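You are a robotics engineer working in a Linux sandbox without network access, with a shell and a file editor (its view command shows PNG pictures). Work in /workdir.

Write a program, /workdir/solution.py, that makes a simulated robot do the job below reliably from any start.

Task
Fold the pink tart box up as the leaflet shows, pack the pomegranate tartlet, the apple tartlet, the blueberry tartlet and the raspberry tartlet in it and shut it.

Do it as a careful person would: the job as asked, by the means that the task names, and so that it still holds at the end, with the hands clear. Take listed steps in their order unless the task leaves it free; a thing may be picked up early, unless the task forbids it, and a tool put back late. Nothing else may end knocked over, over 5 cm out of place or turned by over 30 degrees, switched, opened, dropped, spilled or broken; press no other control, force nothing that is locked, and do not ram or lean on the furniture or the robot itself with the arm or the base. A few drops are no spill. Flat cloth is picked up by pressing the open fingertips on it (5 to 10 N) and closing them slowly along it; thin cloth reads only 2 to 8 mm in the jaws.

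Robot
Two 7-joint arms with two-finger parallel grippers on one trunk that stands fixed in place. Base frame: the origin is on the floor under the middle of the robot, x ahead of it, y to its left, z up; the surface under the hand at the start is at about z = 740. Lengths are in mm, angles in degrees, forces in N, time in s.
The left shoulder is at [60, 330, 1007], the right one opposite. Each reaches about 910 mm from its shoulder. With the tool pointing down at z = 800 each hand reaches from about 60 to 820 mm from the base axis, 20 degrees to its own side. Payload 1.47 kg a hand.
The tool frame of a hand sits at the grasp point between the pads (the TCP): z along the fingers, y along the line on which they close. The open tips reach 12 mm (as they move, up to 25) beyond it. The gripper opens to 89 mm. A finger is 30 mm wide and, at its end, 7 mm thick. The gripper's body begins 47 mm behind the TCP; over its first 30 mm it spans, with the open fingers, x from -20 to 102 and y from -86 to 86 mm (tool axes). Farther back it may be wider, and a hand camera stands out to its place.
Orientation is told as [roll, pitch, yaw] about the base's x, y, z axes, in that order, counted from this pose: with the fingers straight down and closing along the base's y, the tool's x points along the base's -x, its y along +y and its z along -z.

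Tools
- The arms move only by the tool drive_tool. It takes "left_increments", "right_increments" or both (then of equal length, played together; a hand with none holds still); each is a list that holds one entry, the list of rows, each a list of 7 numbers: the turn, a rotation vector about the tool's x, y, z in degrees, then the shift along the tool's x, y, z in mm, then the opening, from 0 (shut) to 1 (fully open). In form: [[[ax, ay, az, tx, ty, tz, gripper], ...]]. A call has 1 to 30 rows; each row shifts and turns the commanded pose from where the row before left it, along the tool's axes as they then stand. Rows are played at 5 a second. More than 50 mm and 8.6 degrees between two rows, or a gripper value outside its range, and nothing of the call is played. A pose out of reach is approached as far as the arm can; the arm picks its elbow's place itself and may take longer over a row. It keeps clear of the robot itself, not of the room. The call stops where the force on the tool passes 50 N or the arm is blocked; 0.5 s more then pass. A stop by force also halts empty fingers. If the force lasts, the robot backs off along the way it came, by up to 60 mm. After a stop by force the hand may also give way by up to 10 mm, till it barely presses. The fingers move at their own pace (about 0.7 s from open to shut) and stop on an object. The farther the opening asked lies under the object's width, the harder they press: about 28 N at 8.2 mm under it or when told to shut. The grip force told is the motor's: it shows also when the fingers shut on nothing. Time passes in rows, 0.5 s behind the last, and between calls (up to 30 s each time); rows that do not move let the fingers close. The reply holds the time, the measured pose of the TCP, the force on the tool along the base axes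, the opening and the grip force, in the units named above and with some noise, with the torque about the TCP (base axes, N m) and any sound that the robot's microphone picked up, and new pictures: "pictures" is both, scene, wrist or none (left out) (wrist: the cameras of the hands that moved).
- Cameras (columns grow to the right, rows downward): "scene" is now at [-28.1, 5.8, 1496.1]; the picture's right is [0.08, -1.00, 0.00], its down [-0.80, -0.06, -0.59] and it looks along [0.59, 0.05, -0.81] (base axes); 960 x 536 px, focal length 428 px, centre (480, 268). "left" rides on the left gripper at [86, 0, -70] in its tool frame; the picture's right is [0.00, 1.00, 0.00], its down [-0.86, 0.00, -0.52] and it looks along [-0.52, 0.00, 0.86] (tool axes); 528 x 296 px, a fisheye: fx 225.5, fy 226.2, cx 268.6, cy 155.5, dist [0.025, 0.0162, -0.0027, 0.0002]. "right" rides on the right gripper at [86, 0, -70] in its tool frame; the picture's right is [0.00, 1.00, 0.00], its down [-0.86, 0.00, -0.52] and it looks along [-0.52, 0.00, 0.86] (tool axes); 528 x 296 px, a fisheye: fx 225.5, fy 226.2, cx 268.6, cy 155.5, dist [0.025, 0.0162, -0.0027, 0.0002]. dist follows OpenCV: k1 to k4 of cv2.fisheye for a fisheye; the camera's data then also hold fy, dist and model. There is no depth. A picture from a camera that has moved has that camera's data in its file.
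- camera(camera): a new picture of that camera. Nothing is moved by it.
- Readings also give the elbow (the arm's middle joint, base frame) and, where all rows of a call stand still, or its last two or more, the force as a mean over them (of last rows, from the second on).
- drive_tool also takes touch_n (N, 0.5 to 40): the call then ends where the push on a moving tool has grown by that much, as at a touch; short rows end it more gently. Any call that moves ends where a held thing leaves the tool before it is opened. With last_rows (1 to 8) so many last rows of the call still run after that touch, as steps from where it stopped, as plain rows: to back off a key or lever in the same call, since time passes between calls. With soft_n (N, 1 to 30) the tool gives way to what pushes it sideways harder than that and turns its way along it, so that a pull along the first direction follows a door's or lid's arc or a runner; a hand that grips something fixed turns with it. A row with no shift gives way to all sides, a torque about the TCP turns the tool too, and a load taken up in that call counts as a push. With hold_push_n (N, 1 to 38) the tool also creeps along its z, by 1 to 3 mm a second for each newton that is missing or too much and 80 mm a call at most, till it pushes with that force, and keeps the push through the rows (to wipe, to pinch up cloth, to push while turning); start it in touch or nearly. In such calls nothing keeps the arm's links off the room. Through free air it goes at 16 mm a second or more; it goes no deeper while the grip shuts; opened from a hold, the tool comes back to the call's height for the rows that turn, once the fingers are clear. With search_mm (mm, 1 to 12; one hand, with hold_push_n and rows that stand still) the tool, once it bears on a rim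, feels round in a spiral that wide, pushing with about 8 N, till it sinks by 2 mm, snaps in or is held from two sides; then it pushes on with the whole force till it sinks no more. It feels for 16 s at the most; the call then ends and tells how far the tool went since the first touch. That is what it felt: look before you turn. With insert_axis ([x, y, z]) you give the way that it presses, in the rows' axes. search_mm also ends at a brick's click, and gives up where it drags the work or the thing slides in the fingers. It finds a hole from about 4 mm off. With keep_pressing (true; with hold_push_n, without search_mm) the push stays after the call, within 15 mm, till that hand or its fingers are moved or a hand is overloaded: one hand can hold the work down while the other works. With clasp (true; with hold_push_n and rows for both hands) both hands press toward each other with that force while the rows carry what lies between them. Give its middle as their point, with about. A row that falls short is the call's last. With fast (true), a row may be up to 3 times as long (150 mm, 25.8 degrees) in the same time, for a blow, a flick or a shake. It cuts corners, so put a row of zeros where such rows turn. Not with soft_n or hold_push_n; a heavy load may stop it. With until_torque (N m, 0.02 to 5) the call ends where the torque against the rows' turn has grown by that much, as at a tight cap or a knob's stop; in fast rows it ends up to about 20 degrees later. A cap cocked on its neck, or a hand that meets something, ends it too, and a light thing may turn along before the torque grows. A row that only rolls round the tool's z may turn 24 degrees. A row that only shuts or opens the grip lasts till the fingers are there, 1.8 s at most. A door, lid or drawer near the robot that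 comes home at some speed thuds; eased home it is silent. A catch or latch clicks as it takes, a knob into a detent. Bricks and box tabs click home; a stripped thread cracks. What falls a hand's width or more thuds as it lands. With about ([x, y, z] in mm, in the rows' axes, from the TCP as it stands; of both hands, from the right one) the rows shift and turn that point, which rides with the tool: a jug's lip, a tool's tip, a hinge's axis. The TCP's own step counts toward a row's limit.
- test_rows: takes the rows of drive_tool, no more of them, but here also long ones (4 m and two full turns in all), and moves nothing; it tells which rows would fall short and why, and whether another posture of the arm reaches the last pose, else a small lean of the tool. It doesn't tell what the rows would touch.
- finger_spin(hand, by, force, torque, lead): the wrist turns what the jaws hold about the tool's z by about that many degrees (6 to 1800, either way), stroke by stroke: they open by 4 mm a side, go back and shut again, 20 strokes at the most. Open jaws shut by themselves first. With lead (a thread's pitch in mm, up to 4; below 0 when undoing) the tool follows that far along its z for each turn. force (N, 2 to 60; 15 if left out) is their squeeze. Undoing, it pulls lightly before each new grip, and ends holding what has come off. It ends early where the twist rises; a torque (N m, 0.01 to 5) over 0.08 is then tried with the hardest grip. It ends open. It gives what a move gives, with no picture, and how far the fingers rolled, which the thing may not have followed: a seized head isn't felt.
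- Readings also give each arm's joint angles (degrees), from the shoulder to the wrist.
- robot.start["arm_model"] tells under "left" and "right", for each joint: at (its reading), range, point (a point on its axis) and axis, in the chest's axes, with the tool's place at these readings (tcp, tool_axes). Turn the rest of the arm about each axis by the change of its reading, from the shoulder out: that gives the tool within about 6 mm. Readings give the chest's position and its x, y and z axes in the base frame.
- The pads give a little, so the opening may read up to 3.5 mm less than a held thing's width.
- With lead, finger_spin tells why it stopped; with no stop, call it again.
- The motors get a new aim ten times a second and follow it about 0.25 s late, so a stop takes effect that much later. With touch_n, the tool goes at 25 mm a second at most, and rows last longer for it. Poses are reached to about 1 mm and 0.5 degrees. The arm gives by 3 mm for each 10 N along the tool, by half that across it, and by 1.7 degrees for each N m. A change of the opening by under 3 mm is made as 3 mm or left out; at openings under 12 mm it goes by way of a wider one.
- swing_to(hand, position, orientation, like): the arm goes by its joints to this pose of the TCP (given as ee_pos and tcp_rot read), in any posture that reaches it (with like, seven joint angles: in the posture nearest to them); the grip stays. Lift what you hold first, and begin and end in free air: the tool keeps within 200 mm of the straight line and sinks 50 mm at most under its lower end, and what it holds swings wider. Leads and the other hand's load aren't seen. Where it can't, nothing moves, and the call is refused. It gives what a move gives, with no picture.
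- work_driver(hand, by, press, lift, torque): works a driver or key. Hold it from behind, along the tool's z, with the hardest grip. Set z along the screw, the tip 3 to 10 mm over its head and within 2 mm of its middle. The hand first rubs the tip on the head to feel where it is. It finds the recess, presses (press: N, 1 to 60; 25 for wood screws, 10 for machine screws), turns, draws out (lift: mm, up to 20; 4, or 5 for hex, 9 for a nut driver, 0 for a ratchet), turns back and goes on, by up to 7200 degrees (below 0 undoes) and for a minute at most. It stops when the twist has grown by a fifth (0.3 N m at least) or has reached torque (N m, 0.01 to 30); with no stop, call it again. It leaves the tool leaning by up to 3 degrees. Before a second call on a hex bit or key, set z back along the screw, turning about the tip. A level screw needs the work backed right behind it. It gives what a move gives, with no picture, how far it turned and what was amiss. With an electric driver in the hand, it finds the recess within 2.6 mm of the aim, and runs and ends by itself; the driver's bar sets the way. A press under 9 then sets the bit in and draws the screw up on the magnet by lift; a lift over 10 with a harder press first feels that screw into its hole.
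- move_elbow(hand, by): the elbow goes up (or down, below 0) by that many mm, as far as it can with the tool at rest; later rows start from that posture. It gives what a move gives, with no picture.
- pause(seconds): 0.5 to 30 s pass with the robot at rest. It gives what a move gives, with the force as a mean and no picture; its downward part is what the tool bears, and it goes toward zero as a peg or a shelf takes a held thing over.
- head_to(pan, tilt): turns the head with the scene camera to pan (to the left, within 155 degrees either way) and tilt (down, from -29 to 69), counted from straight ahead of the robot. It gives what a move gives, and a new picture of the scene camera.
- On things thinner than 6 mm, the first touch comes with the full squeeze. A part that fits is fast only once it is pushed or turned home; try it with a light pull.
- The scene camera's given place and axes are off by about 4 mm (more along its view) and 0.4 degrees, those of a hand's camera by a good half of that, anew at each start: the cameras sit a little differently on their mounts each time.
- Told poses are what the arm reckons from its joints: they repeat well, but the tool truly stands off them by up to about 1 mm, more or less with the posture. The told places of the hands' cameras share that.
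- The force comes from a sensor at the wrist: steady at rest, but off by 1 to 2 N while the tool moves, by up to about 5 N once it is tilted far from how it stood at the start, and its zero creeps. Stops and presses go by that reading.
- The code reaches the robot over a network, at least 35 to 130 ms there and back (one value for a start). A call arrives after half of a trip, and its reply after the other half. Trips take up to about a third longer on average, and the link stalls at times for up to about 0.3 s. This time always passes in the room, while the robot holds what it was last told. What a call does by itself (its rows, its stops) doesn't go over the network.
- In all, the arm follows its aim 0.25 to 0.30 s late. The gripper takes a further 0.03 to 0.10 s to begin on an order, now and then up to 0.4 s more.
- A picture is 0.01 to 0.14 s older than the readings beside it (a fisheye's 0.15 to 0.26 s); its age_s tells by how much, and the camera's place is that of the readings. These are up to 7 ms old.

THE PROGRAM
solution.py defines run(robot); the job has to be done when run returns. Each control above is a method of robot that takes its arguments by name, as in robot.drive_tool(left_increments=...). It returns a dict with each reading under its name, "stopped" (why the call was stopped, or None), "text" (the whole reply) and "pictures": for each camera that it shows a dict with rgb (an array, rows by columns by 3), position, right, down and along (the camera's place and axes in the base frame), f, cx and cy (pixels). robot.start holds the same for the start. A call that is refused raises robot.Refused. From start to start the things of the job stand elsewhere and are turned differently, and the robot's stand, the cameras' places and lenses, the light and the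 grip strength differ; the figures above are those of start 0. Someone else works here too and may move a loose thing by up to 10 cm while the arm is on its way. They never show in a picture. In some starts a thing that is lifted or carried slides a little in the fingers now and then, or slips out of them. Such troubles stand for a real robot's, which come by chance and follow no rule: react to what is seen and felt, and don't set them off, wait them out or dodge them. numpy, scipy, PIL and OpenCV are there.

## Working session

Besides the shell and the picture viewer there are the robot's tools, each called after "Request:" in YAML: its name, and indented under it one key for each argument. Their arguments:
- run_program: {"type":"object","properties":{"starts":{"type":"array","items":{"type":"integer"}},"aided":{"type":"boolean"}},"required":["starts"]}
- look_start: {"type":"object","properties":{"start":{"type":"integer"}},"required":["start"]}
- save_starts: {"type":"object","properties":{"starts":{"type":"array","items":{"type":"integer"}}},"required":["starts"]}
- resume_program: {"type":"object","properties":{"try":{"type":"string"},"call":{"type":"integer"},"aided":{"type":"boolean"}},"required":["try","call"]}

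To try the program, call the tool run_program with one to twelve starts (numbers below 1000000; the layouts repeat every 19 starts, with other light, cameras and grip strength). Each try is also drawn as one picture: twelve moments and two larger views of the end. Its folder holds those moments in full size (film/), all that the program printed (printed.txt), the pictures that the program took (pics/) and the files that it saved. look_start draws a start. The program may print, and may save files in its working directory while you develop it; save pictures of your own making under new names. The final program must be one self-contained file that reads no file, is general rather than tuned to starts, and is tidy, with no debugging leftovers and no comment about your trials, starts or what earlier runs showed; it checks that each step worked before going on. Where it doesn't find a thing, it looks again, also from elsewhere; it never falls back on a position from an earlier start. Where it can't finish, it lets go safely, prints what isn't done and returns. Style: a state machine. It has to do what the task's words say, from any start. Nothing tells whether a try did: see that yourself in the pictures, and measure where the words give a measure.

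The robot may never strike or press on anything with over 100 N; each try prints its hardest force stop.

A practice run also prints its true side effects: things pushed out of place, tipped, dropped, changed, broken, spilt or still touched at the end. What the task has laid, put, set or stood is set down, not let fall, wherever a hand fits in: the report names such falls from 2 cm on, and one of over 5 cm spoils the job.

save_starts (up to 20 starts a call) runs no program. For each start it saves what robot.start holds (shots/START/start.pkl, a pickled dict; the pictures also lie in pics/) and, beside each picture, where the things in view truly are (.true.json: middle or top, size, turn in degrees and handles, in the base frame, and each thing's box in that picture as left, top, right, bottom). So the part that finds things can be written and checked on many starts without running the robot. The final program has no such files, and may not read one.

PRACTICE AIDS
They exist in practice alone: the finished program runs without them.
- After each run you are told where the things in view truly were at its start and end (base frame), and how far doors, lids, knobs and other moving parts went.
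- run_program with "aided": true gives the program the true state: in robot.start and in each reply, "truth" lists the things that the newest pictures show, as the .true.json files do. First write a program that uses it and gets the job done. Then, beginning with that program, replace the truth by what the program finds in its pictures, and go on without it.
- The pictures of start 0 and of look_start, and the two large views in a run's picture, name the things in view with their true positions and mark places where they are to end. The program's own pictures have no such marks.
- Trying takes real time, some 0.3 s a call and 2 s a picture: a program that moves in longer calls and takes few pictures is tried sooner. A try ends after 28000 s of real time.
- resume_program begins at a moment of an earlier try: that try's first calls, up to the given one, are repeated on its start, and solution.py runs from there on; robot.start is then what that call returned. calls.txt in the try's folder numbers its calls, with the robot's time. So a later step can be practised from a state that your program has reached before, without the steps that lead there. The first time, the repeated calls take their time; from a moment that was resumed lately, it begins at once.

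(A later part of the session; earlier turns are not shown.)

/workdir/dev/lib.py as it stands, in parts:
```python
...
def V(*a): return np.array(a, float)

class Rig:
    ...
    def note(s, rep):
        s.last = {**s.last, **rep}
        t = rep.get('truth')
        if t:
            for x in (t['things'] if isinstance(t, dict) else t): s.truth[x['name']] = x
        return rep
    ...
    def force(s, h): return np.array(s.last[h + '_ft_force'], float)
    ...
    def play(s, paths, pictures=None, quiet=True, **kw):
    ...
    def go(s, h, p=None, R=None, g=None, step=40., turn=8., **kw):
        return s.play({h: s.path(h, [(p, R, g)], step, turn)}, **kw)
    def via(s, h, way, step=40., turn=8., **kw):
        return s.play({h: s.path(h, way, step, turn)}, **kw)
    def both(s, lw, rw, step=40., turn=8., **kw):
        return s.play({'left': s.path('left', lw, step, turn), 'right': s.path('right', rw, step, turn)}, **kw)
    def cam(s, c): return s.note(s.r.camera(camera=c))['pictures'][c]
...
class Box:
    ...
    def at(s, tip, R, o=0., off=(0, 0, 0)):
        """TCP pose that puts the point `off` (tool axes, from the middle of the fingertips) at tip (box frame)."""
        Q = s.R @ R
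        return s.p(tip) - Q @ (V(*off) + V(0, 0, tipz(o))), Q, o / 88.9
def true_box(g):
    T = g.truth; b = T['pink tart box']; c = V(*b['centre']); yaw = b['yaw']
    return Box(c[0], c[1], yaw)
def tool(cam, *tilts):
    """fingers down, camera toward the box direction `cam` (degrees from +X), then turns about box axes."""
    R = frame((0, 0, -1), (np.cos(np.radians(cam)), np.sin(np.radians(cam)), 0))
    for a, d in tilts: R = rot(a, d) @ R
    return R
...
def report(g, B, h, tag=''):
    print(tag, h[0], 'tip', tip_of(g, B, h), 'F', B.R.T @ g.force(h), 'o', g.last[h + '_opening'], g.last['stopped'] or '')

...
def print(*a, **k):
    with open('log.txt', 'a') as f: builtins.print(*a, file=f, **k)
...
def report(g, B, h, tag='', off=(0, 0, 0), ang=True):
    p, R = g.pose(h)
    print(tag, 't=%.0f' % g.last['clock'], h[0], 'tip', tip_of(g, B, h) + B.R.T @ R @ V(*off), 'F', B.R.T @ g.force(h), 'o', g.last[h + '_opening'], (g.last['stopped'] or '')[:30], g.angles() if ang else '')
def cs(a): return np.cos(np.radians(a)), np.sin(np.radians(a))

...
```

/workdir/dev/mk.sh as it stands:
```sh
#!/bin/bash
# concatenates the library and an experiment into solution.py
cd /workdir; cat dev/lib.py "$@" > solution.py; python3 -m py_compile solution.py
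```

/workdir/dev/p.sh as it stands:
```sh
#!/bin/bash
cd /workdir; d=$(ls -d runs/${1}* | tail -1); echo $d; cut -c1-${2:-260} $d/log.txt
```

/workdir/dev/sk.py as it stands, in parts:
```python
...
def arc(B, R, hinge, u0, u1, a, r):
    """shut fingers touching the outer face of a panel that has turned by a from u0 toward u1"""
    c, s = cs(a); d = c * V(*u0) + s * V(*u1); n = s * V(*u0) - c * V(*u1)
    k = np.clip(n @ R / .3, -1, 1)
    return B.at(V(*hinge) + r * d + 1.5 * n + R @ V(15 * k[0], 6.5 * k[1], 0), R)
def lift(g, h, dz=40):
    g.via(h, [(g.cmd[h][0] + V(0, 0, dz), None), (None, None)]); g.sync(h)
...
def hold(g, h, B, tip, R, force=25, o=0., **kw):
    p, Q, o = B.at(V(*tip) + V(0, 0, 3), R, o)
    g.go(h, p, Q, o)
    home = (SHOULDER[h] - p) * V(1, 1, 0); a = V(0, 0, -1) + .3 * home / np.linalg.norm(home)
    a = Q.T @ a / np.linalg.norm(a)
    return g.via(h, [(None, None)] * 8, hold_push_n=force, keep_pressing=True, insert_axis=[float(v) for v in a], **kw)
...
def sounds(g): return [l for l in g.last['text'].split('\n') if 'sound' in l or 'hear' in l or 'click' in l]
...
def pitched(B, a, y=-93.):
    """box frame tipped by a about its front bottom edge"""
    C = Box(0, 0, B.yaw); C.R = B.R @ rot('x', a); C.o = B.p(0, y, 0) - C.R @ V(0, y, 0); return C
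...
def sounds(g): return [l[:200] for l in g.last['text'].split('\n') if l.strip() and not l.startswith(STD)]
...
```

Request:
resume_program:
  try: "019_start0"
  call: 85
  aided: true

```text
start 0: the program ran to its end; ended at 373 s after 63 calls; force stops 0; side effects: tart box lid is still touched; picture: runs/024_start0/film.png
truly, at the start (base frame, mm): pink tart box middle [473.0, -86.0, 741.0], turned -3.0 degrees; pomegranate tartlet middle [685.0, 151.0, 761.0], turned -86.0 degrees; pink tart box inside top [473.0, -84.0, 743.0], turned -3.0 degrees; apple tartlet middle [692.0, 59.0, 761.0], turned -46.0 degrees; blueberry tartlet middle [699.0, -32.0, 761.0], turned -6.0 degrees; raspberry tartlet middle [706.0, -124.0, 761.0], turned 34.0 degrees; pink tart box left lid wing middle [383.0, 152.0, 741.0], turned to 0.0 degrees (shut 90.0, open 0.0); pink tart box lid middle [485.0, 143.0, 741.0], turned to 0.0 degrees (shut 90.0, open 0.0); pink tart box lid flap middle [491.0, 251.0, 741.0], turned to 0.0 degrees (shut 90.0, open 0.0); pink tart box back wall middle [479.0, 31.0, 741.0], turned to -0.0 degrees (shut 90.0, open 0.0); pink tart box left back ear middle [367.0, 37.0, 741.0], turned to 0.0 degrees (shut 90.0, open 0.0); lolly stick middle [570.0, 360.0, 795.0], turned -90.0 degrees; pink tart box front wall middle [466.0, -203.0, 741.0], turned to -0.0 degrees (shut 90.0, open 0.0); pink tart box wall top middle [465.0, -232.0, 741.0], turned to -0.0 degrees (shut 90.0, open 0.0); pink tart box left front ear middle [354.0, -197.0, 741.0], turned to -0.0 degrees (shut 90.0, open 0.0); pink tart box right lid wing middle [587.0, 141.0, 741.0], turned to 0.0 degrees (shut 90.0, open 0.0)
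truly, at the end (base frame, mm): pink tart box middle [460.0, -173.0, 741.0], turned -3.0 degrees; pomegranate tartlet middle [685.0, 151.0, 761.0], turned -86.0 degrees; apple tartlet middle [692.0, 59.0, 761.0], turned -46.0 degrees; blueberry tartlet middle [699.0, -32.0, 761.0], turned -6.0 degrees; pink tart box front wall middle [454.0, -264.0, 767.0], turned to 89.5 degrees (shut 90.0, open 0.0); pink tart box inner wall middle [455.0, -257.0, 767.0], turned to 85.2 degrees (shut 90.0, open 0.0); pink tart box wall top middle [455.0, -261.0, 792.0], turned to 93.9 degrees (shut 90.0, open 0.0); pink tart box lid flap middle [456.0, -244.0, 834.0], turned to 94.8 degrees (shut 90.0, open 0.0); pink tart box lid middle [461.0, -158.0, 823.0], turned to 73.6 degrees (shut 90.0, open 0.0); pink tart box right front ear middle [511.0, -264.0, 767.0], turned to 89.6 degrees (shut 90.0, open 0.0); pink tart box left lid wing middle [381.0, -163.0, 806.0], turned to 96.7 degrees (shut 90.0, open 0.0); pink tart box right lid wing middle [540.0, -173.0, 806.0], turned to 95.8 degrees (shut 90.0, open 0.0); pink tart box left side middle [374.0, -167.0, 767.0], turned to 90.1 degrees (shut 90.0, open 0.0); pink tart box right side middle [546.0, -178.0, 767.0], turned to 90.5 degrees (shut 90.0, open 0.0); pink tart box back wall middle [466.0, -79.0, 767.0], turned to 85.4 degrees (shut 90.0, open 0.0); pink tart box left back ear middle [407.0, -81.0, 767.0], turned to 89.7 degrees (shut 90.0, open 0.0)
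truly, parts that move: pink tart box left lid wing turns from 90 (shut) to 0 (open) degrees: 0 at the start, 0 to 171.6 on the way, 96.7 at the end; pink tart box lid turns from 90 (shut) to 0 (open) degrees: 0 at the start, -1.2 to 91.7 on the way, 73.6 at the end; pink tart box lid flap turns from 90 (shut) to 0 (open) degrees: 0 at the start, 0 to 99.4 on the way, 94.8 at the end; pink tart box back wall turns from 90 (shut) to 0 (open) degrees: -0 at the start, -0.1 to 91.4 on the way, 85.4 at the end; pink tart box left back ear turns from 90 (shut) to 0 (open) degrees: 0 at the start, 0 to 115 on the way, 89.7 at the end; pink tart box front wall turns from 90 (shut) to 0 (open) degrees: -0 at the start, -0 to 90.5 on the way, 89.5 at the end; pink tart box wall top turns from 90 (shut) to 0 (open) degrees: -0 at the start, -0 to 94 on the way, 93.9 at the end; pink tart box left front ear turns from 90 (shut) to 0 (open) degrees: -0 at the start, -0 to 89.6 on the way, 89.6 at the end
```

```bash
cd /workdir; dev/p.sh | sed 's/front=90 //; s/Lbe=9. Lfe=90 //; s/Rbe=88 Rfe=90 //' | tail -n +6
```

```text
grab t=268 r tip [  1.9 -87.8  18.6] F [-0.1 -0.2  0. ] o 9.8  
under t=275 l tip [118.8 285.3   6.7] F [ 0.8  0.5 -0.5] o 0.0  
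hold t=283 r tip [ 14.4 203.1   3.3] F [-2.  -2.9 30.5] o 0.0  inner=101 L=89 flap=95 Rw=41 R=91 top=80 | [447.0, -169.0, 742.0] -1.0 0
upright t=285 l tip [100.6 284.   19.7] F [ 5.3  2.4 -0.3] o 0.0  inner=101 L=89 flap=95 Rw=87 R=91 top=80 | [447.0, -169.0, 742.0] -1.0 0
beside t=286 l tip [103.2 261.3  26.8] F [ 3.3 -0.2 -0.4] o 0.0  inner=101 L=89 flap=95 Rw=84 R=91 top=80 | [447.0, -169.0, 742.0] -1.0 0
wing t=291 l tip [ 59.8 255.7  11.5] F [2.5 0.1 2. ] o 0.0  inner=101 L=89 flap=95 Rw=170 R=91 top=80 | [447.0, -169.0, 742.0] -1.0 0
free t=292 l tip [123.9 274.9  69.4] F [ 0.4  0.1 -0.9] o 0.0  inner=101 L=89 flap=95 Rw=96 R=91 top=80 | [447.0, -169.0, 742.0] -1.0 0
grab t=298 r tip [ -0.6 -88.1  18.8] F [-0.1 -0.4 -0.2] o 9.8  
under t=305 l tip [-120.2  284.8    6.2] F [ 0.2  1.4 -0.7] o 0.0  
hold t=314 r tip [-11.1 201.8   3.4] F [-3.1 -4.2 31.9] o 0.0  inner=100 Lw=37 L=89 flap=95 Rw=96 R=91 top=80 | [453.0, -174.0, 741.0] 0.0 0
upright t=316 l tip [-101.4  281.3   18.1] F [-3.1  2.  -1.6] o 0.0  inner=100 Lw=84 L=89 flap=95 Rw=96 R=91 top=80 | [455.0, -175.0, 742.0] 0.0 0
beside t=317 l tip [-104.5  261.3   24.9] F [-2.1  0.  -0.7] o 0.0  inner=98 Lw=81 L=89 flap=95 Rw=96 R=91 top=80 | [455.0, -175.0, 742.0] 0.0 0
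wing t=322 l tip [-59.4 255.4   9.7] F [-1.5 -1.   2.4] o 0.0  inner=98 Lw=172 L=89 flap=95 Rw=96 R=91 top=80 | [455.0, -175.0, 742.0] 0.0 0
free t=324 l tip [-125.8  274.3   69. ] F [ 0.3 -0.2 -0.3] o 0.0  inner=98 Lw=97 L=89 flap=95 Rw=96 R=91 top=80 | [455.0, -175.0, 742.0] 0.0 0
grab t=329 r tip [  0.1 -88.5  19.3] F [-0.2 -0.6 -0.2] o 9.8  
under t=336 l tip [ -0.9 297.6   6.5] F [ 1.1  0.8 -0.6] o 0.0  
lid t=344 l tip [  0.3  63.4 195.3] F [ 0.6  1.1 -0.7] o 0.0  back=90 inner=99 Lw=97 L=89 lid=12 flap=95 Rw=96 R=91 top=81 | [455.0, -176.0, 743.0] 0.0 1
free t=348 l tip [ -1.1 274.4  97.8] F [ 1.1  0.3 -0.2] o 0.0  back=90 inner=99 Lw=97 L=89 flap=95 Rw=96 R=91 top=81 | [456.0, -176.0, 742.0] 0.0 0
{'name': 'pink tart box lid', 'centre': [456.0, 27.0, 823.0], 'moves': 'turns', 'axis': [1.0, 0.0, 0.0], 'pivot': [456.0, -43.0, 772.0], 'now': -0.4, 'shut_open': [90.0, 0.0]}
backstop t=355 r tip [ -9.8 -94.8  23.6] F [ 0.6 -0.8 -0.6] o 0.0  back=90 inner=98 Lw=97 L=89 lid=-1 flap=95 Rw=96 R=91 top=81 | [456.0, -171.0, 741.0] 0.0 0
up t=358 l tip [ -0.2  97.6 177.2] F [ 0.7  0.8 -0.3] o 0.0  back=90 inner=98 Lw=97 L=89 lid=6 flap=95 Rw=96 R=91 top=81 | [456.0, -172.0, 742.0] -1.0 0
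shut 130 t=360 l tip [  0.5  21.  148.5] F [-0.1  0.5  0.3] o 0.0  back=90 inner=98 Lw=97 L=89 lid=37 flap=95 Rw=96 R=91 top=81 | [458.0, -173.0, 742.0] -1.0 0
[] [ 0.7 -1.1 -0.4] [460.0, -82.0, 793.0]
shut 150 t=362 l tip [  0.9 -10.7 116. ] F [0.7 0.5 0.1] o 0.0  back=90 inner=98 Lw=97 L=89 lid=59 flap=95 Rw=96 R=91 top=81 | [458.0, -173.0, 741.0] -2.0 0
[] [ 0.5 -1.1 -0.4] [460.0, -82.0, 793.0]
shut 160 t=363 l tip [  0.7 -23.8  97.6] F [ 0.5 -0.2  0.5] o 0.0  back=90 inner=98 Lw=97 L=89 lid=69 flap=95 Rw=96 R=91 top=81 | [458.0, -173.0, 741.0] -1.0 0
[] [ 0.4 -1.  -0.4] [460.0, -82.0, 793.0]
shut 166 t=365 l tip [  1.  -29.8  85.4] F [0.6 0.7 0.7] o 0.0  back=90 inner=98 Lw=97 L=89 lid=75 flap=95 Rw=96 R=91 top=81 | [458.0, -173.0, 741.0] -1.0 0
[] [ 0.6 -1.4 -0.8] [460.0, -82.0, 793.0]
shut 172 t=366 l tip [  3.4 -33.4  84.9] F [-3.4 11.  17.5] o 0.0  back=91 inner=96 Lw=97 L=89 lid=75 flap=95 Rw=96 R=91 top=84 | [461.0, -176.0, 741.0] -2.0 0
[] [ 1.4 -5.3 -0.5] [464.0, -85.0, 792.0]
shut 177 t=367 l tip [  6.3 -37.3  84.3] F [-5.1 17.9 29.2] o 0.0  back=91 inner=88 Lw=97 L=89 lid=75 flap=97 Rw=96 R=90 top=92 | [464.0, -179.0, 741.0] -4.0 0
[] [ 1.9 -9.2 -0.9] [470.0, -89.0, 792.0]
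shut 180 t=368 l tip [  8.2 -40.7  84.1] F [-6.3 23.8 37.5] o 0.0  back=91 inner=85 Lbe=115 Lfe=90 Lw=97 L=90 lid=75 flap=98 Rw=96 R=90 top=94 | [467.0, -182.0, 741.0] -5.0 0
[] [  2.1 -13.   -1.1] [475.0, -92.0, 792.0]
shut 182 t=370 l tip [  0.9 -47.   51.3] F [0.7 0.  0. ] o 0.0  back=90 inner=85 Lbe=115 Lfe=90 Lw=97 L=90 lid=92 flap=95 Rw=96 R=90 top=94 | [460.0, -173.0, 741.0] -3.0 0
[] [ 0.6 -0.7 -0.8] [465.0, -82.0, 793.0]
eased t=371 l tip [  0.6 -44.7  58.2] F [ 0.7 -0.4  0. ] o 0.0  back=89 inner=85 Lbe=115 Lfe=90 Lw=97 L=90 lid=90 flap=95 Rw=96 R=90 top=94 | [460.0, -173.0, 741.0] -3.0 0
[]
released t=373 l tip [  1.  -44.6 108.3] F [ 0.3  0.  -0.1] o 0.0  back=85 inner=85 Lbe=115 Lfe=90 Lw=97 L=90 lid=74 flap=95 Rw=96 R=90 top=94 | [460.0, -173.0, 741.0] -3.0 0
[] [466.0, -77.0, 792.0]
```

```bash
cd /workdir; python3 dev/sheet.py scene -s=-12: -c 3 -w 600 --crop 440,130,800,400
```

```text
runs/024_start0 ['166_scene', '167_scene', '168_scene', '169_scene', '170_scene', '171_scene', '172_scene', '173_scene', '174_scene', '175_scene', '176_scene', '177_scene']
```

View /workdir/v/a.png

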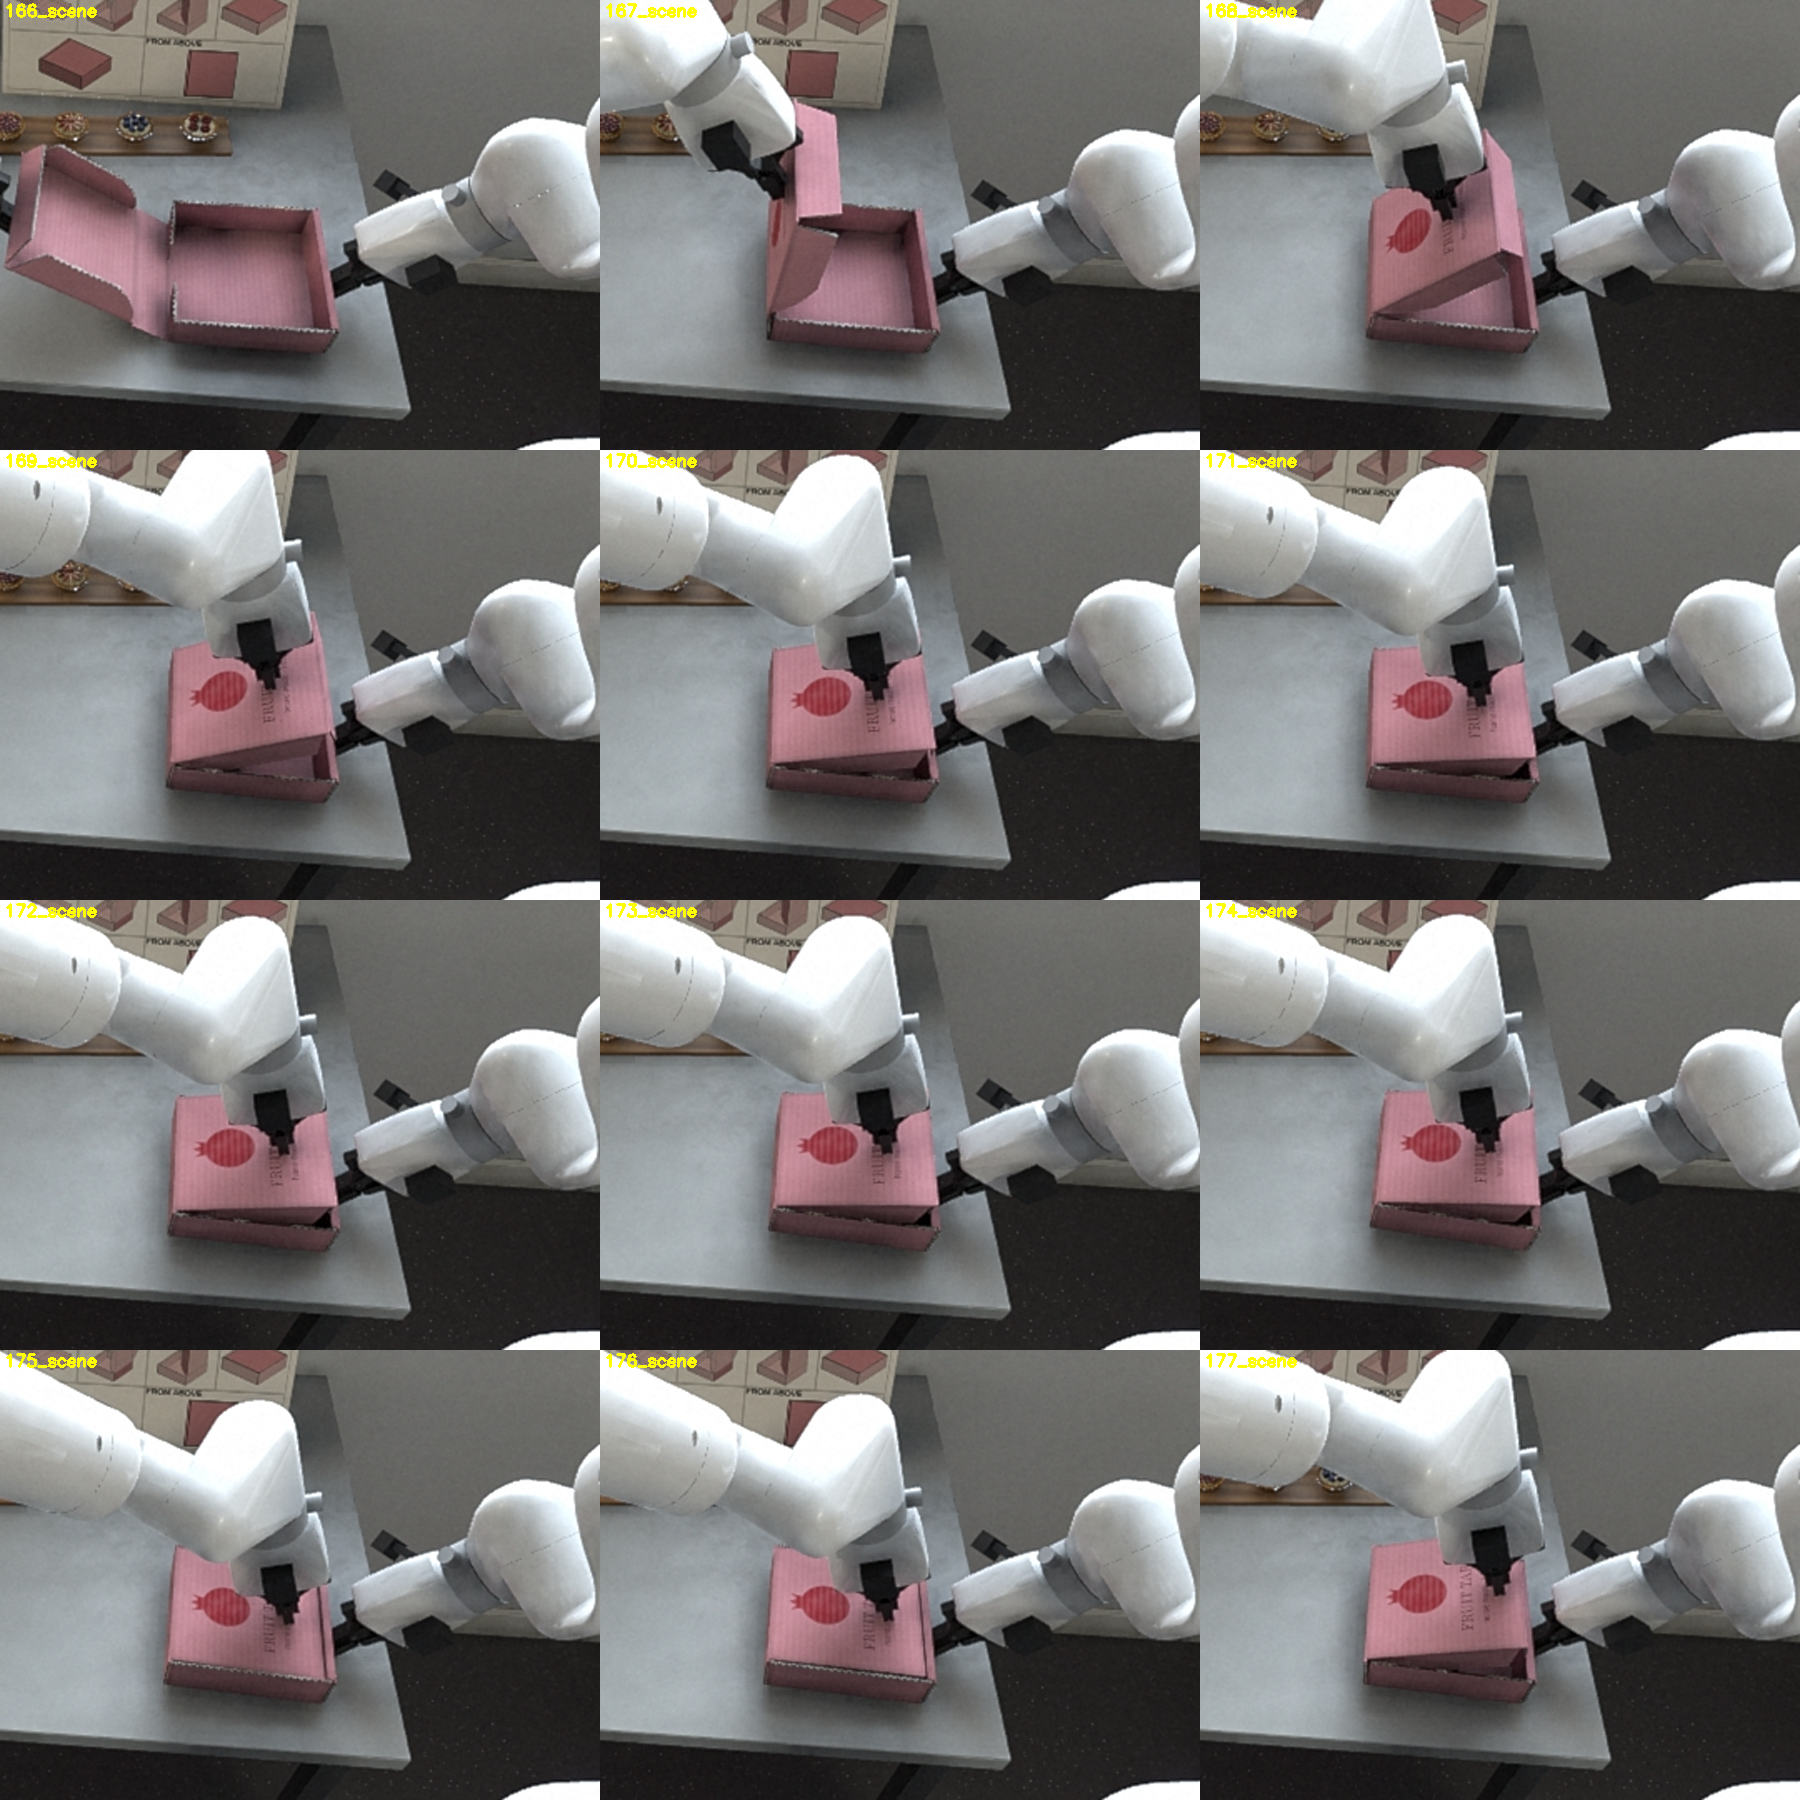

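```bash
cd /workdir
cat > dev/e16.py <<'E'
RH = tool(0, ('x', -15)); RP = tool(0, ('x', 28)); RV = tool(0); RA = tool(0, ('x', -45))
def grab(g, B):
    g.via('right', [B.at((0, -88.3, 80), RV, 40), B.at((0, -88.3, 20), RV, 40)] + [B.at((0, -88.3, 20), RV, 2)] * 4); report(g, B, 'right', 'grab', ang=False)
def under(g, B, x, y):
    g.via('left', [B.at((x, y + 55, 60), RA), B.at((x, y + 55, 7), RA)])
    g.via('right', [pitched(B, 8).at((0, -88.3, 20), RV, 2)] * 3, turn=3)
    g.go('left', *B.at((x, y, 7), RA), step=20)
    g.via('right', [B.at((0, -88.3, 19), RV, 2)] * 3, turn=3)
def pin(g, B, x, y):
    g.via('right', [B.at((0, -88.3, 20), RV, 40)] * 3 + [B.at((0, -88.3, 80), RV, 40), B.at((x, y, 80), RP, 0), B.at((x, y, 30), RP, 0)])
    g.go('right', *B.at((x, y, 10), RP), step=10)
    hold(g, 'right', B, (x, y, 4), RP, 28, pictures='wrist'); report(g, B, 'right', 'hold')
def lid(B, R, b, a, s): c = cs(b); return arc(B, R, (0, 91.6 + 51.1 * c[0], 1.5 + 51.1 * c[1]), (0, 1, 0), (0, 0, 1), a, s)
def claw(B, phi, o=88.9):
    c, s = cs(phi); P = V(0, 91.6 - 79 * c + 1.5 * s, 52.6 + 79 * s + 1.5 * c)
    lam = np.degrees(np.arccos((94.5 - P[1]) / 88.9))
    return B.at(P, tool(0, ('x', -lam)), o, (0, o / 2, 0))
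def tuck(B, phi, f, r=23):
    c, s = cs(phi); return arc(B, tool(0, ('x', 38)), (0, 91.6 - 173 * c, 52.6 + 173 * s), (0, 1, 0), (0, 0, 1), 180 - phi + f, r)
def finish(g, B):
    h = 'left'; RB = tool(0, ('x', 38))
    g.via('right', [B.at((0, -88.3, 20), RV, 40)] * 3 + [B.at((0, -88.3, 75), RV, 40), B.at((0, -115, 75), RB, 0), B.at((0, -110, 38), RB, 0)], pictures='wrist')
    B = true_box(g)
    g.via('right', [B.at((0, -99, 38), RB, 0)] * 2)
    lean = lambda a: tool(0, ('x', -np.interp(a, (75, 100, 155), (55, 45, 32))))
    g.via(h, [lid(B, lean(0), 20, 25, 150)] + [lid(B, lean(b + 12), b, b + 12, 79) for b in range(18, 89, 7)] + [(None, None)], pictures='both'); report(g, B, h, 'up')
    g.via(h, [lid(B, lean(a), 89, a, 79) for a in range(105, 156, 7)] + [(None, None)] * 8, pictures='both'); report(g, B, h, 'down')
    g.via(h, [claw(B, 25, o) for o in (0, 15, 30, 45, 60, 75, 88.9, 88.9, 88.9)], pictures='both'); report(g, B, h, 'claw')
    h = 'right'
    g.via(h, [B.at((0, -135, 45), RB), B.at((0, -130, 125), RB), tuck(B, 25, 40)], step=25, pictures='both'); report(g, B, h, 'at flap')
    for way in ((55, 70, 80), (90, 100, 110, 116)):
        g.via(h, [tuck(B, 25, f) for f in way + way[-1:]], pictures='both'); report(g, B, h, f'flap {way[-1]}'); print(g.force('left'))
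    for way in (((22, 114), (19, 112), (16, 110)), ((13.5, 108), (11.5, 106))):
        way += way[-1:]
        g.play({'left': [claw(B, p) for p, f in way], 'right': [tuck(B, p, f) for p, f in way]}, pictures='both'); report(g, B, h, f'in {way[-1]}'); print(g.force('left'))
    g.via(h, [B.at((0, -105, 66), RB), B.at((0, -105, 100), RB), B.at((0, -62, 98), RP)], step=15, pictures='both'); report(g, B, h, 'off')
    way = (10, 8, 6, 4, 2, 0, -1, -1)
    g.play({'left': [claw(B, p + 2) for p in way], 'right': [lid(B, RP, 90, 180 - p, 152) for p in way]}, pictures='both'); report(g, B, h, 'shut'); print(g.force('left'), sounds(g))
    g.note(g.r.pause(seconds=5))
    g.both([(g.cmd['left'][0] + V(0, 10, 80), None)], [(g.cmd['right'][0] + V(0, 0, 80), None)], step=10, pictures='both'); report(g, B, h, 'released')
    g.note(g.r.pause(seconds=10)); g.cam('scene'); report(g, B, h, 'later')
def run(robot):
    g = Rig(robot); B = true_box(g)
    g.grip['right'] = 2 / 88.9; g.grip['left'] = 0
    lift(g, 'left', 70)
    B = Box(450, -162, 0)
    g.via('right', [B.at((0, -88.3, 19), RV, 2)] * 3, pictures='wrist'); B = true_box(g); report(g, B, 'right', 'placed')
    h = 'right'
    g.via(h, [B.at((0, -88.3, 20), RV, 40)] * 3 + [B.at((0, -88.3, 70), RV, 40)] + [B.at((0, -88.3, 70), RV, 0)] * 3 + [B.at((0, -88, 60), RV, 0)], pictures='wrist'); B = true_box(g)
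    for f in (12, 22, 32):
        hold(g, h, B, (0, -88, 54), RV, f, pictures='wrist'); report(g, B, h, f'roof {f}'); print(sounds(g)); lift(g, h, 30)
    g.cam(h); B = true_box(g); grab(g, B)
    h = 'left'
    under(g, B, 0, 345); pin(g, B, 0, 203)
    F = lambda a: arc(B, tool(0, ('x', -np.interp(a, (40, 120), (45, 15)))), (0, 315.7, 1.5), (0, 1, 0), (0, 0, 1), a, 30)
    g.via(h, [F(a) for a in (40, 55, 70, 85, 100, 115)] + [F(125)] * 8 + [F(a) for a in (100, 70, 45)] + [B.at((0, 365, 60), RH)], pictures='wrist'); report(g, B, h, 'flap')
    for s in (1, -1):
        lift(g, 'right', 80); B = true_box(g); grab(g, B)
        under(g, B, s * 120, 285); pin(g, B, s * 12, 203); B = true_box(g)
        RW = tool(0, ('x', -20))
        W = lambda a, y=263: arc(B, RW, (s * 82, y, 1.5), (s, 0, 0), (0, 0, 1), a, 31)
        g.via(h, [B.at((s * x, y, z), RA) for x, y, z in ((115, 285, 11), (109, 285, 15), (103, 284, 17), (98, 282, 19), (98, 282, 19))] + [B.at((s * 102, 272, 22), tool(0, ('x', -35))), B.at((s * 102, 263, 26), RW)]
              + [W(a) for a in (100, 115, 130, 145, 160)] + [W(169)] * 15 + [W(a) for a in (140, 110, 80, 60)] + [B.at((s * 125, 275, 70), RH)], pictures='both'); report(g, B, h, 'free')
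    lift(g, 'right', 80); B = true_box(g); grab(g, B)
    under(g, B, 0, 298)
    U = lambda a, r=None: arc(B, tool(0, ('x', -np.interp(a, (0, 45, 90), (45, 45, 30)))), (0, 91.6, 1.5), (0, 1, 0), (0, 0, 1), a, r or np.interp(a, (0, 45, 90), (207, 205, 200)))
    g.via(h, [U(a) for a in range(10, 106, 5)] + [(None, None)] * 15, pictures='both'); report(g, B, h, 'lid')
    g.via(h, [U(a) for a in range(95, 24, -7)] + [(None, None)], pictures='both'); report(g, B, h, 'free'); print(g.truth['pink tart box lid'])
    finish(g, B)
E
dev/mk.sh dev/sk.py dev/e16.py
```

```text
(no output)
```

Request:
resume_program:
  try: "019_start0"
  call: 85
  aided: true

```text
start 0: the program ran to its end; ended at 410 s after 72 calls; force stops 0; side effects: none; picture: runs/025_start0/film.png
truly, at the start (base frame, mm): pink tart box middle [473.0, -86.0, 741.0], turned -3.0 degrees; pomegranate tartlet middle [685.0, 151.0, 761.0], turned -86.0 degrees; pink tart box inside top [473.0, -84.0, 743.0], turned -3.0 degrees; apple tartlet middle [692.0, 59.0, 761.0], turned -46.0 degrees; blueberry tartlet middle [699.0, -32.0, 761.0], turned -6.0 degrees; raspberry tartlet middle [706.0, -124.0, 761.0], turned 34.0 degrees; pink tart box left lid wing middle [383.0, 152.0, 741.0], turned to 0.0 degrees (shut 90.0, open 0.0); pink tart box lid middle [485.0, 143.0, 741.0], turned to 0.0 degrees (shut 90.0, open 0.0); pink tart box lid flap middle [491.0, 251.0, 741.0], turned to 0.0 degrees (shut 90.0, open 0.0); pink tart box back wall middle [479.0, 31.0, 741.0], turned to -0.0 degrees (shut 90.0, open 0.0); pink tart box left back ear middle [367.0, 37.0, 741.0], turned to 0.0 degrees (shut 90.0, open 0.0); lolly stick middle [570.0, 360.0, 795.0], turned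 -90.0 degrees; pink tart box front wall middle [466.0, -203.0, 741.0], turned to -0.0 degrees (shut 90.0, open 0.0); pink tart box wall top middle [465.0, -232.0, 741.0], turned to -0.0 degrees (shut 90.0, open 0.0); pink tart box left front ear middle [354.0, -197.0, 741.0], turned to -0.0 degrees (shut 90.0, open 0.0); pink tart box right lid wing middle [587.0, 141.0, 741.0], turned to 0.0 degrees (shut 90.0, open 0.0)
truly, at the end (base frame, mm): pink tart box middle [453.0, -165.0, 742.0], turned 0.0 degrees; pomegranate tartlet middle [685.0, 151.0, 761.0], turned -86.0 degrees; apple tartlet middle [692.0, 59.0, 761.0], turned -46.0 degrees; blueberry tartlet middle [699.0, -32.0, 761.0], turned -6.0 degrees; raspberry tartlet middle [706.0, -124.0, 761.0], turned 34.0 degrees; pink tart box lid middle [453.0, -158.0, 791.0], turned to 93.5 degrees (shut 90.0, open 0.0); pink tart box wall top middle [453.0, -254.0, 793.0], turned to 87.9 degrees (shut 90.0, open 0.0); pink tart box back wall middle [453.0, -72.0, 767.0], turned to 87.6 degrees (shut 90.0, open 0.0); pink tart box right back ear middle [511.0, -77.0, 767.0], turned to 89.5 degrees (shut 90.0, open 0.0); pink tart box lid flap middle [453.0, -245.0, 768.0], turned to 86.3 degrees (shut 90.0, open 0.0); pink tart box inner wall middle [453.0, -250.0, 768.0], turned to 91.3 degrees (shut 90.0, open 0.0); pink tart box front wall middle [453.0, -257.0, 767.0], turned to 89.4 degrees (shut 90.0, open 0.0); pink tart box right lid wing middle [535.0, -161.0, 771.0], turned to 91.5 degrees (shut 90.0, open 0.0); pink tart box left lid wing middle [372.0, -161.0, 771.0], turned to 91.4 degrees (shut 90.0, open 0.0); pink tart box right front ear middle [510.0, -253.0, 767.0], turned to 89.6 degrees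 (shut 90.0, open 0.0); pink tart box right side middle [539.0, -165.0, 767.0], turned to 90.7 degrees (shut 90.0, open 0.0)
truly, parts that move: pink tart box left lid wing turns from 90 (shut) to 0 (open) degrees: 0 at the start, 0 to 136.3 on the way, 91.4 at the end; pink tart box lid turns from 90 (shut) to 0 (open) degrees: 0 at the start, -1.2 to 93.5 on the way, 93.5 at the end; pink tart box lid flap turns from 90 (shut) to 0 (open) degrees: 0 at the start, 0 to 99 on the way, 86.3 at the end; pink tart box back wall turns from 90 (shut) to 0 (open) degrees: -0 at the start, -0.1 to 90.5 on the way, 87.6 at the end; pink tart box left back ear turns from 90 (shut) to 0 (open) degrees: 0 at the start, 0 to 92.2 on the way, 89.3 at the end; pink tart box front wall turns from 90 (shut) to 0 (open) degrees: -0 at the start, -0 to 90.5 on the way, 89.4 at the end; pink tart box wall top turns from 90 (shut) to 0 (open) degrees: -0 at the start, -0 to 92.5 on the way, 87.9 at the end; pink tart box left front ear turns from 90 (shut) to 0 (open) degrees: -0 at the start, -0 to 90.5 on the way, 89.6 at the end
```

```bash
cd /workdir; dev/p.sh | sed 's/front=90 //; s/Lbe=9. Lfe=90 //; s/Rbe=88 Rfe=90 //'; python3 dev/sheet.py scene -s=-12: -c 4 -w 450 --crop 440,130,800,400
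```

```text
runs/025_start0
placed t=239 r tip [ -0.8 -88.9  18. ] F [-0.3 -0.3 -0.3] o 9.8  inner=103 L=89 R=91 top=77 | [451.0, -161.0, 742.0] 0.0 0
roof 12 t=245 r tip [ -0.  -87.3  54.4] F [-0.3  0.4 12.4] o 0.0  inner=97 L=89 R=91 top=82 | [451.0, -161.0, 742.0] 0.0 0
['heard: click, click']
roof 22 t=249 r tip [ -0.2 -86.7  53.5] F [-4.9 -0.3 24.6] o 0.0  inner=90 L=89 R=91 top=89 | [450.0, -162.0, 742.0] 0.0 0
[]
roof 32 t=254 r tip [ -0.5 -87.1  53.3] F [-5.2 -0.1 34.5] o 0.0  inner=87 L=90 R=91 top=92 | [450.0, -161.0, 742.0] 0.0 0
[]
grab t=258 r tip [  0.3 -87.9  19.5] F [ 0.1 -0.4  0. ] o 9.8  
hold t=274 r tip [ -1.1 204.4   3.2] F [-4.2 -1.5 31.1] o 0.0  inner=88 L=90 flap=39 R=91 top=92 | [449.0, -164.0, 742.0] 0.0 0
flap t=280 l tip [ -1.4 365.   60.3] F [ 0.  -0.7 -0.8] o 0.0  inner=88 L=90 flap=61 R=91 top=92 | [449.0, -164.0, 742.0] 0.0 0
grab t=285 r tip [ -0.4 -88.6  20. ] F [-0.1 -0.4 -0.2] o 9.8  
hold t=300 r tip [ 13.  203.1   3.2] F [-2.  -1.9 30.2] o 0.0  inner=89 L=90 flap=61 Rw=42 R=91 top=91 | [446.0, -169.0, 742.0] -1.0 0
free t=309 l tip [123.4 275.4  69.8] F [ 0.5  0.  -0.8] o 0.0  inner=90 L=90 flap=61 Rw=92 R=91 top=91 | [446.0, -169.0, 742.0] -1.0 0
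grab t=314 r tip [ -0.2 -87.9  19.4] F [ 0.  -0.5 -0.2] o 9.8  
hold t=331 r tip [-11.  202.6   3.3] F [-2.5 -3.4 29.9] o 0.0  inner=91 Lw=36 L=90 flap=61 Rw=92 R=91 top=90 | [453.0, -174.0, 742.0] 0.0 0
free t=340 l tip [-126.1  274.4   69.9] F [ 0.1 -0.1 -0.5] o 0.0  inner=90 Lw=92 L=90 flap=61 Rw=92 R=91 top=90 | [454.0, -175.0, 742.0] 0.0 0
grab t=345 r tip [ -1.4 -87.8  18.3] F [-0.3 -0.3 -0.2] o 9.8  
lid t=361 l tip [ -0.1  46.5 192.1] F [ 0.4  1.2 -0.1] o 0.0  back=90 inner=92 Lw=92 L=90 lid=18 flap=62 Rw=92 R=91 top=89 | [455.0, -176.0, 743.0] 0.0 1
free t=364 l tip [ -1.1 283.5  82.5] F [ 0.9  0.1 -0.5] o 0.0  back=90 inner=92 Lw=92 L=90 lid=6 flap=62 Rw=92 R=91 top=89 | [455.0, -175.0, 742.0] 0.0 0
{'name': 'pink tart box lid', 'centre': [456.0, 20.0, 832.0], 'moves': 'turns', 'axis': [1.0, 0.0, 0.0], 'pivot': [456.0, -43.0, 773.0], 'now': 5.6, 'shut_open': [90.0, 0.0]}
up t=372 l tip [ -0.3  85.1 126.5] F [ 1.   0.8 -0.5] o 0.0  back=89 inner=91 Lw=92 L=90 lid=10 flap=62 Rw=92 R=91 top=88 | [455.0, -175.0, 743.0] 0.0 1
down t=376 l tip [-0.2 20.4 89.9] F [0.2 0.1 0.4] o 0.0  back=90 front=89 inner=91 Lw=92 L=90 lid=64 flap=62 Rw=92 R=91 top=88 | [455.0, -175.0, 741.0] 0.0 0
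claw t=379 l tip [ 0.4 56.  65.4] F [ 0.8 -0.8  6.3] o 86.6  back=85 front=89 inner=91 Lbe=89 Lfe=90 Lw=92 L=90 lid=72 flap=61 Rbe=89 Rfe=90 Rw=92 R=91 top=88 | [455.0, -175.0, 741.0] 0.0 0
at flap t=381 r tip [ -1.4 -82.6 124.4] F [ 0.4 -0.5 -0.9] o 0.0  back=85 front=89 inner=91 Lbe=89 Lfe=90 Lw=92 L=90 lid=72 flap=61 Rbe=89 Rfe=90 Rw=92 R=91 top=88 | [455.0, -175.0, 741.0] 0.0 0
flap 80 t=382 r tip [ -1.4 -84.4 102.7] F [ 0.9 -1.  -0.2] o 0.0  back=85 front=89 inner=91 Lbe=89 Lfe=90 Lw=92 L=90 lid=72 flap=63 Rbe=89 Rfe=90 Rw=92 R=91 top=88 | [455.0, -175.0, 741.0] 0.0 0
[ 0.7 -0.6  5.9]
flap 116 t=384 r tip [ -0.7 -71.8  98. ] F [ 0.5 -4.2  0. ] o 0.0  back=85 front=89 inner=91 Lbe=89 Lfe=90 Lw=92 L=90 lid=72 flap=99 Rbe=89 Rfe=90 Rw=92 R=91 top=88 | [455.0, -175.0, 742.0] 0.0 0
[-0.3  1.5  7.5]
in (16, 110) t=386 r tip [ -1.2 -80.   72.3] F [ 0.3 -3.6 -0.2] o 0.0  back=86 front=89 inner=91 Lbe=89 Lfe=90 Lw=91 L=90 lid=79 flap=96 Rbe=89 Rfe=90 Rw=92 R=91 top=88 | [455.0, -175.0, 741.0] 0.0 0
[-1.  3.  9.]
in (11.5, 106) t=387 r tip [ -1.  -83.8  59.1] F [ 0.6 -4.7  0. ] o 0.0  back=88 front=89 inner=91 Lbe=89 Lfe=90 Lw=91 L=90 lid=82 flap=93 Rbe=90 Rfe=90 Rw=92 R=91 top=88 | [455.0, -175.0, 741.0] 0.0 0
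[-2.7  3.9 11.5]
off t=389 r tip [ -0.3 -61.3  96.6] F [ 0.2 -0.8 -0.4] o 0.0  back=90 front=89 inner=91 Lbe=89 Lfe=90 Lw=91 L=90 lid=80 flap=95 Rbe=90 Rfe=90 Rw=92 R=91 top=88 | [455.0, -175.0, 741.0] 0.0 0
shut t=392 r tip [ -1.4 -54.   53.7] F [ 0.9 -0.9  0.4] o 0.0  back=90 front=89 inner=91 Lbe=89 Lfe=90 Lw=91 L=90 lid=90 flap=90 Rbe=90 Rfe=90 Rw=92 R=91 top=88 | [456.0, -177.0, 741.0] 0.0 0
[-2.6  6.4 17.5] []
released t=400 r tip [ -0.9 -54.3 133. ] F [ 0.4 -0.7 -0.7] o 0.0  back=88 front=89 inner=91 Lbe=89 Lfe=90 Lw=91 L=90 lid=94 flap=86 Rbe=90 Rfe=90 Rw=92 R=91 top=88 | [453.0, -165.0, 742.0] 0.0 0
later t=410 r tip [ -0.9 -54.3 132.9] F [ 0.6 -0.8 -0.8] o 0.0  back=88 front=89 inner=91 Lbe=89 Lfe=90 Lw=91 L=90 lid=94 flap=86 Rbe=90 Rfe=90 Rw=92 R=91 top=88 | [453.0, -165.0, 742.0] 0.0 0
runs/025_start0 ['176_scene', '177_scene', '178_scene', '179_scene', '180_scene', '181_scene', '182_scene', '183_scene', '184_scene', '185_scene', '187_scene', '189_scene']
```

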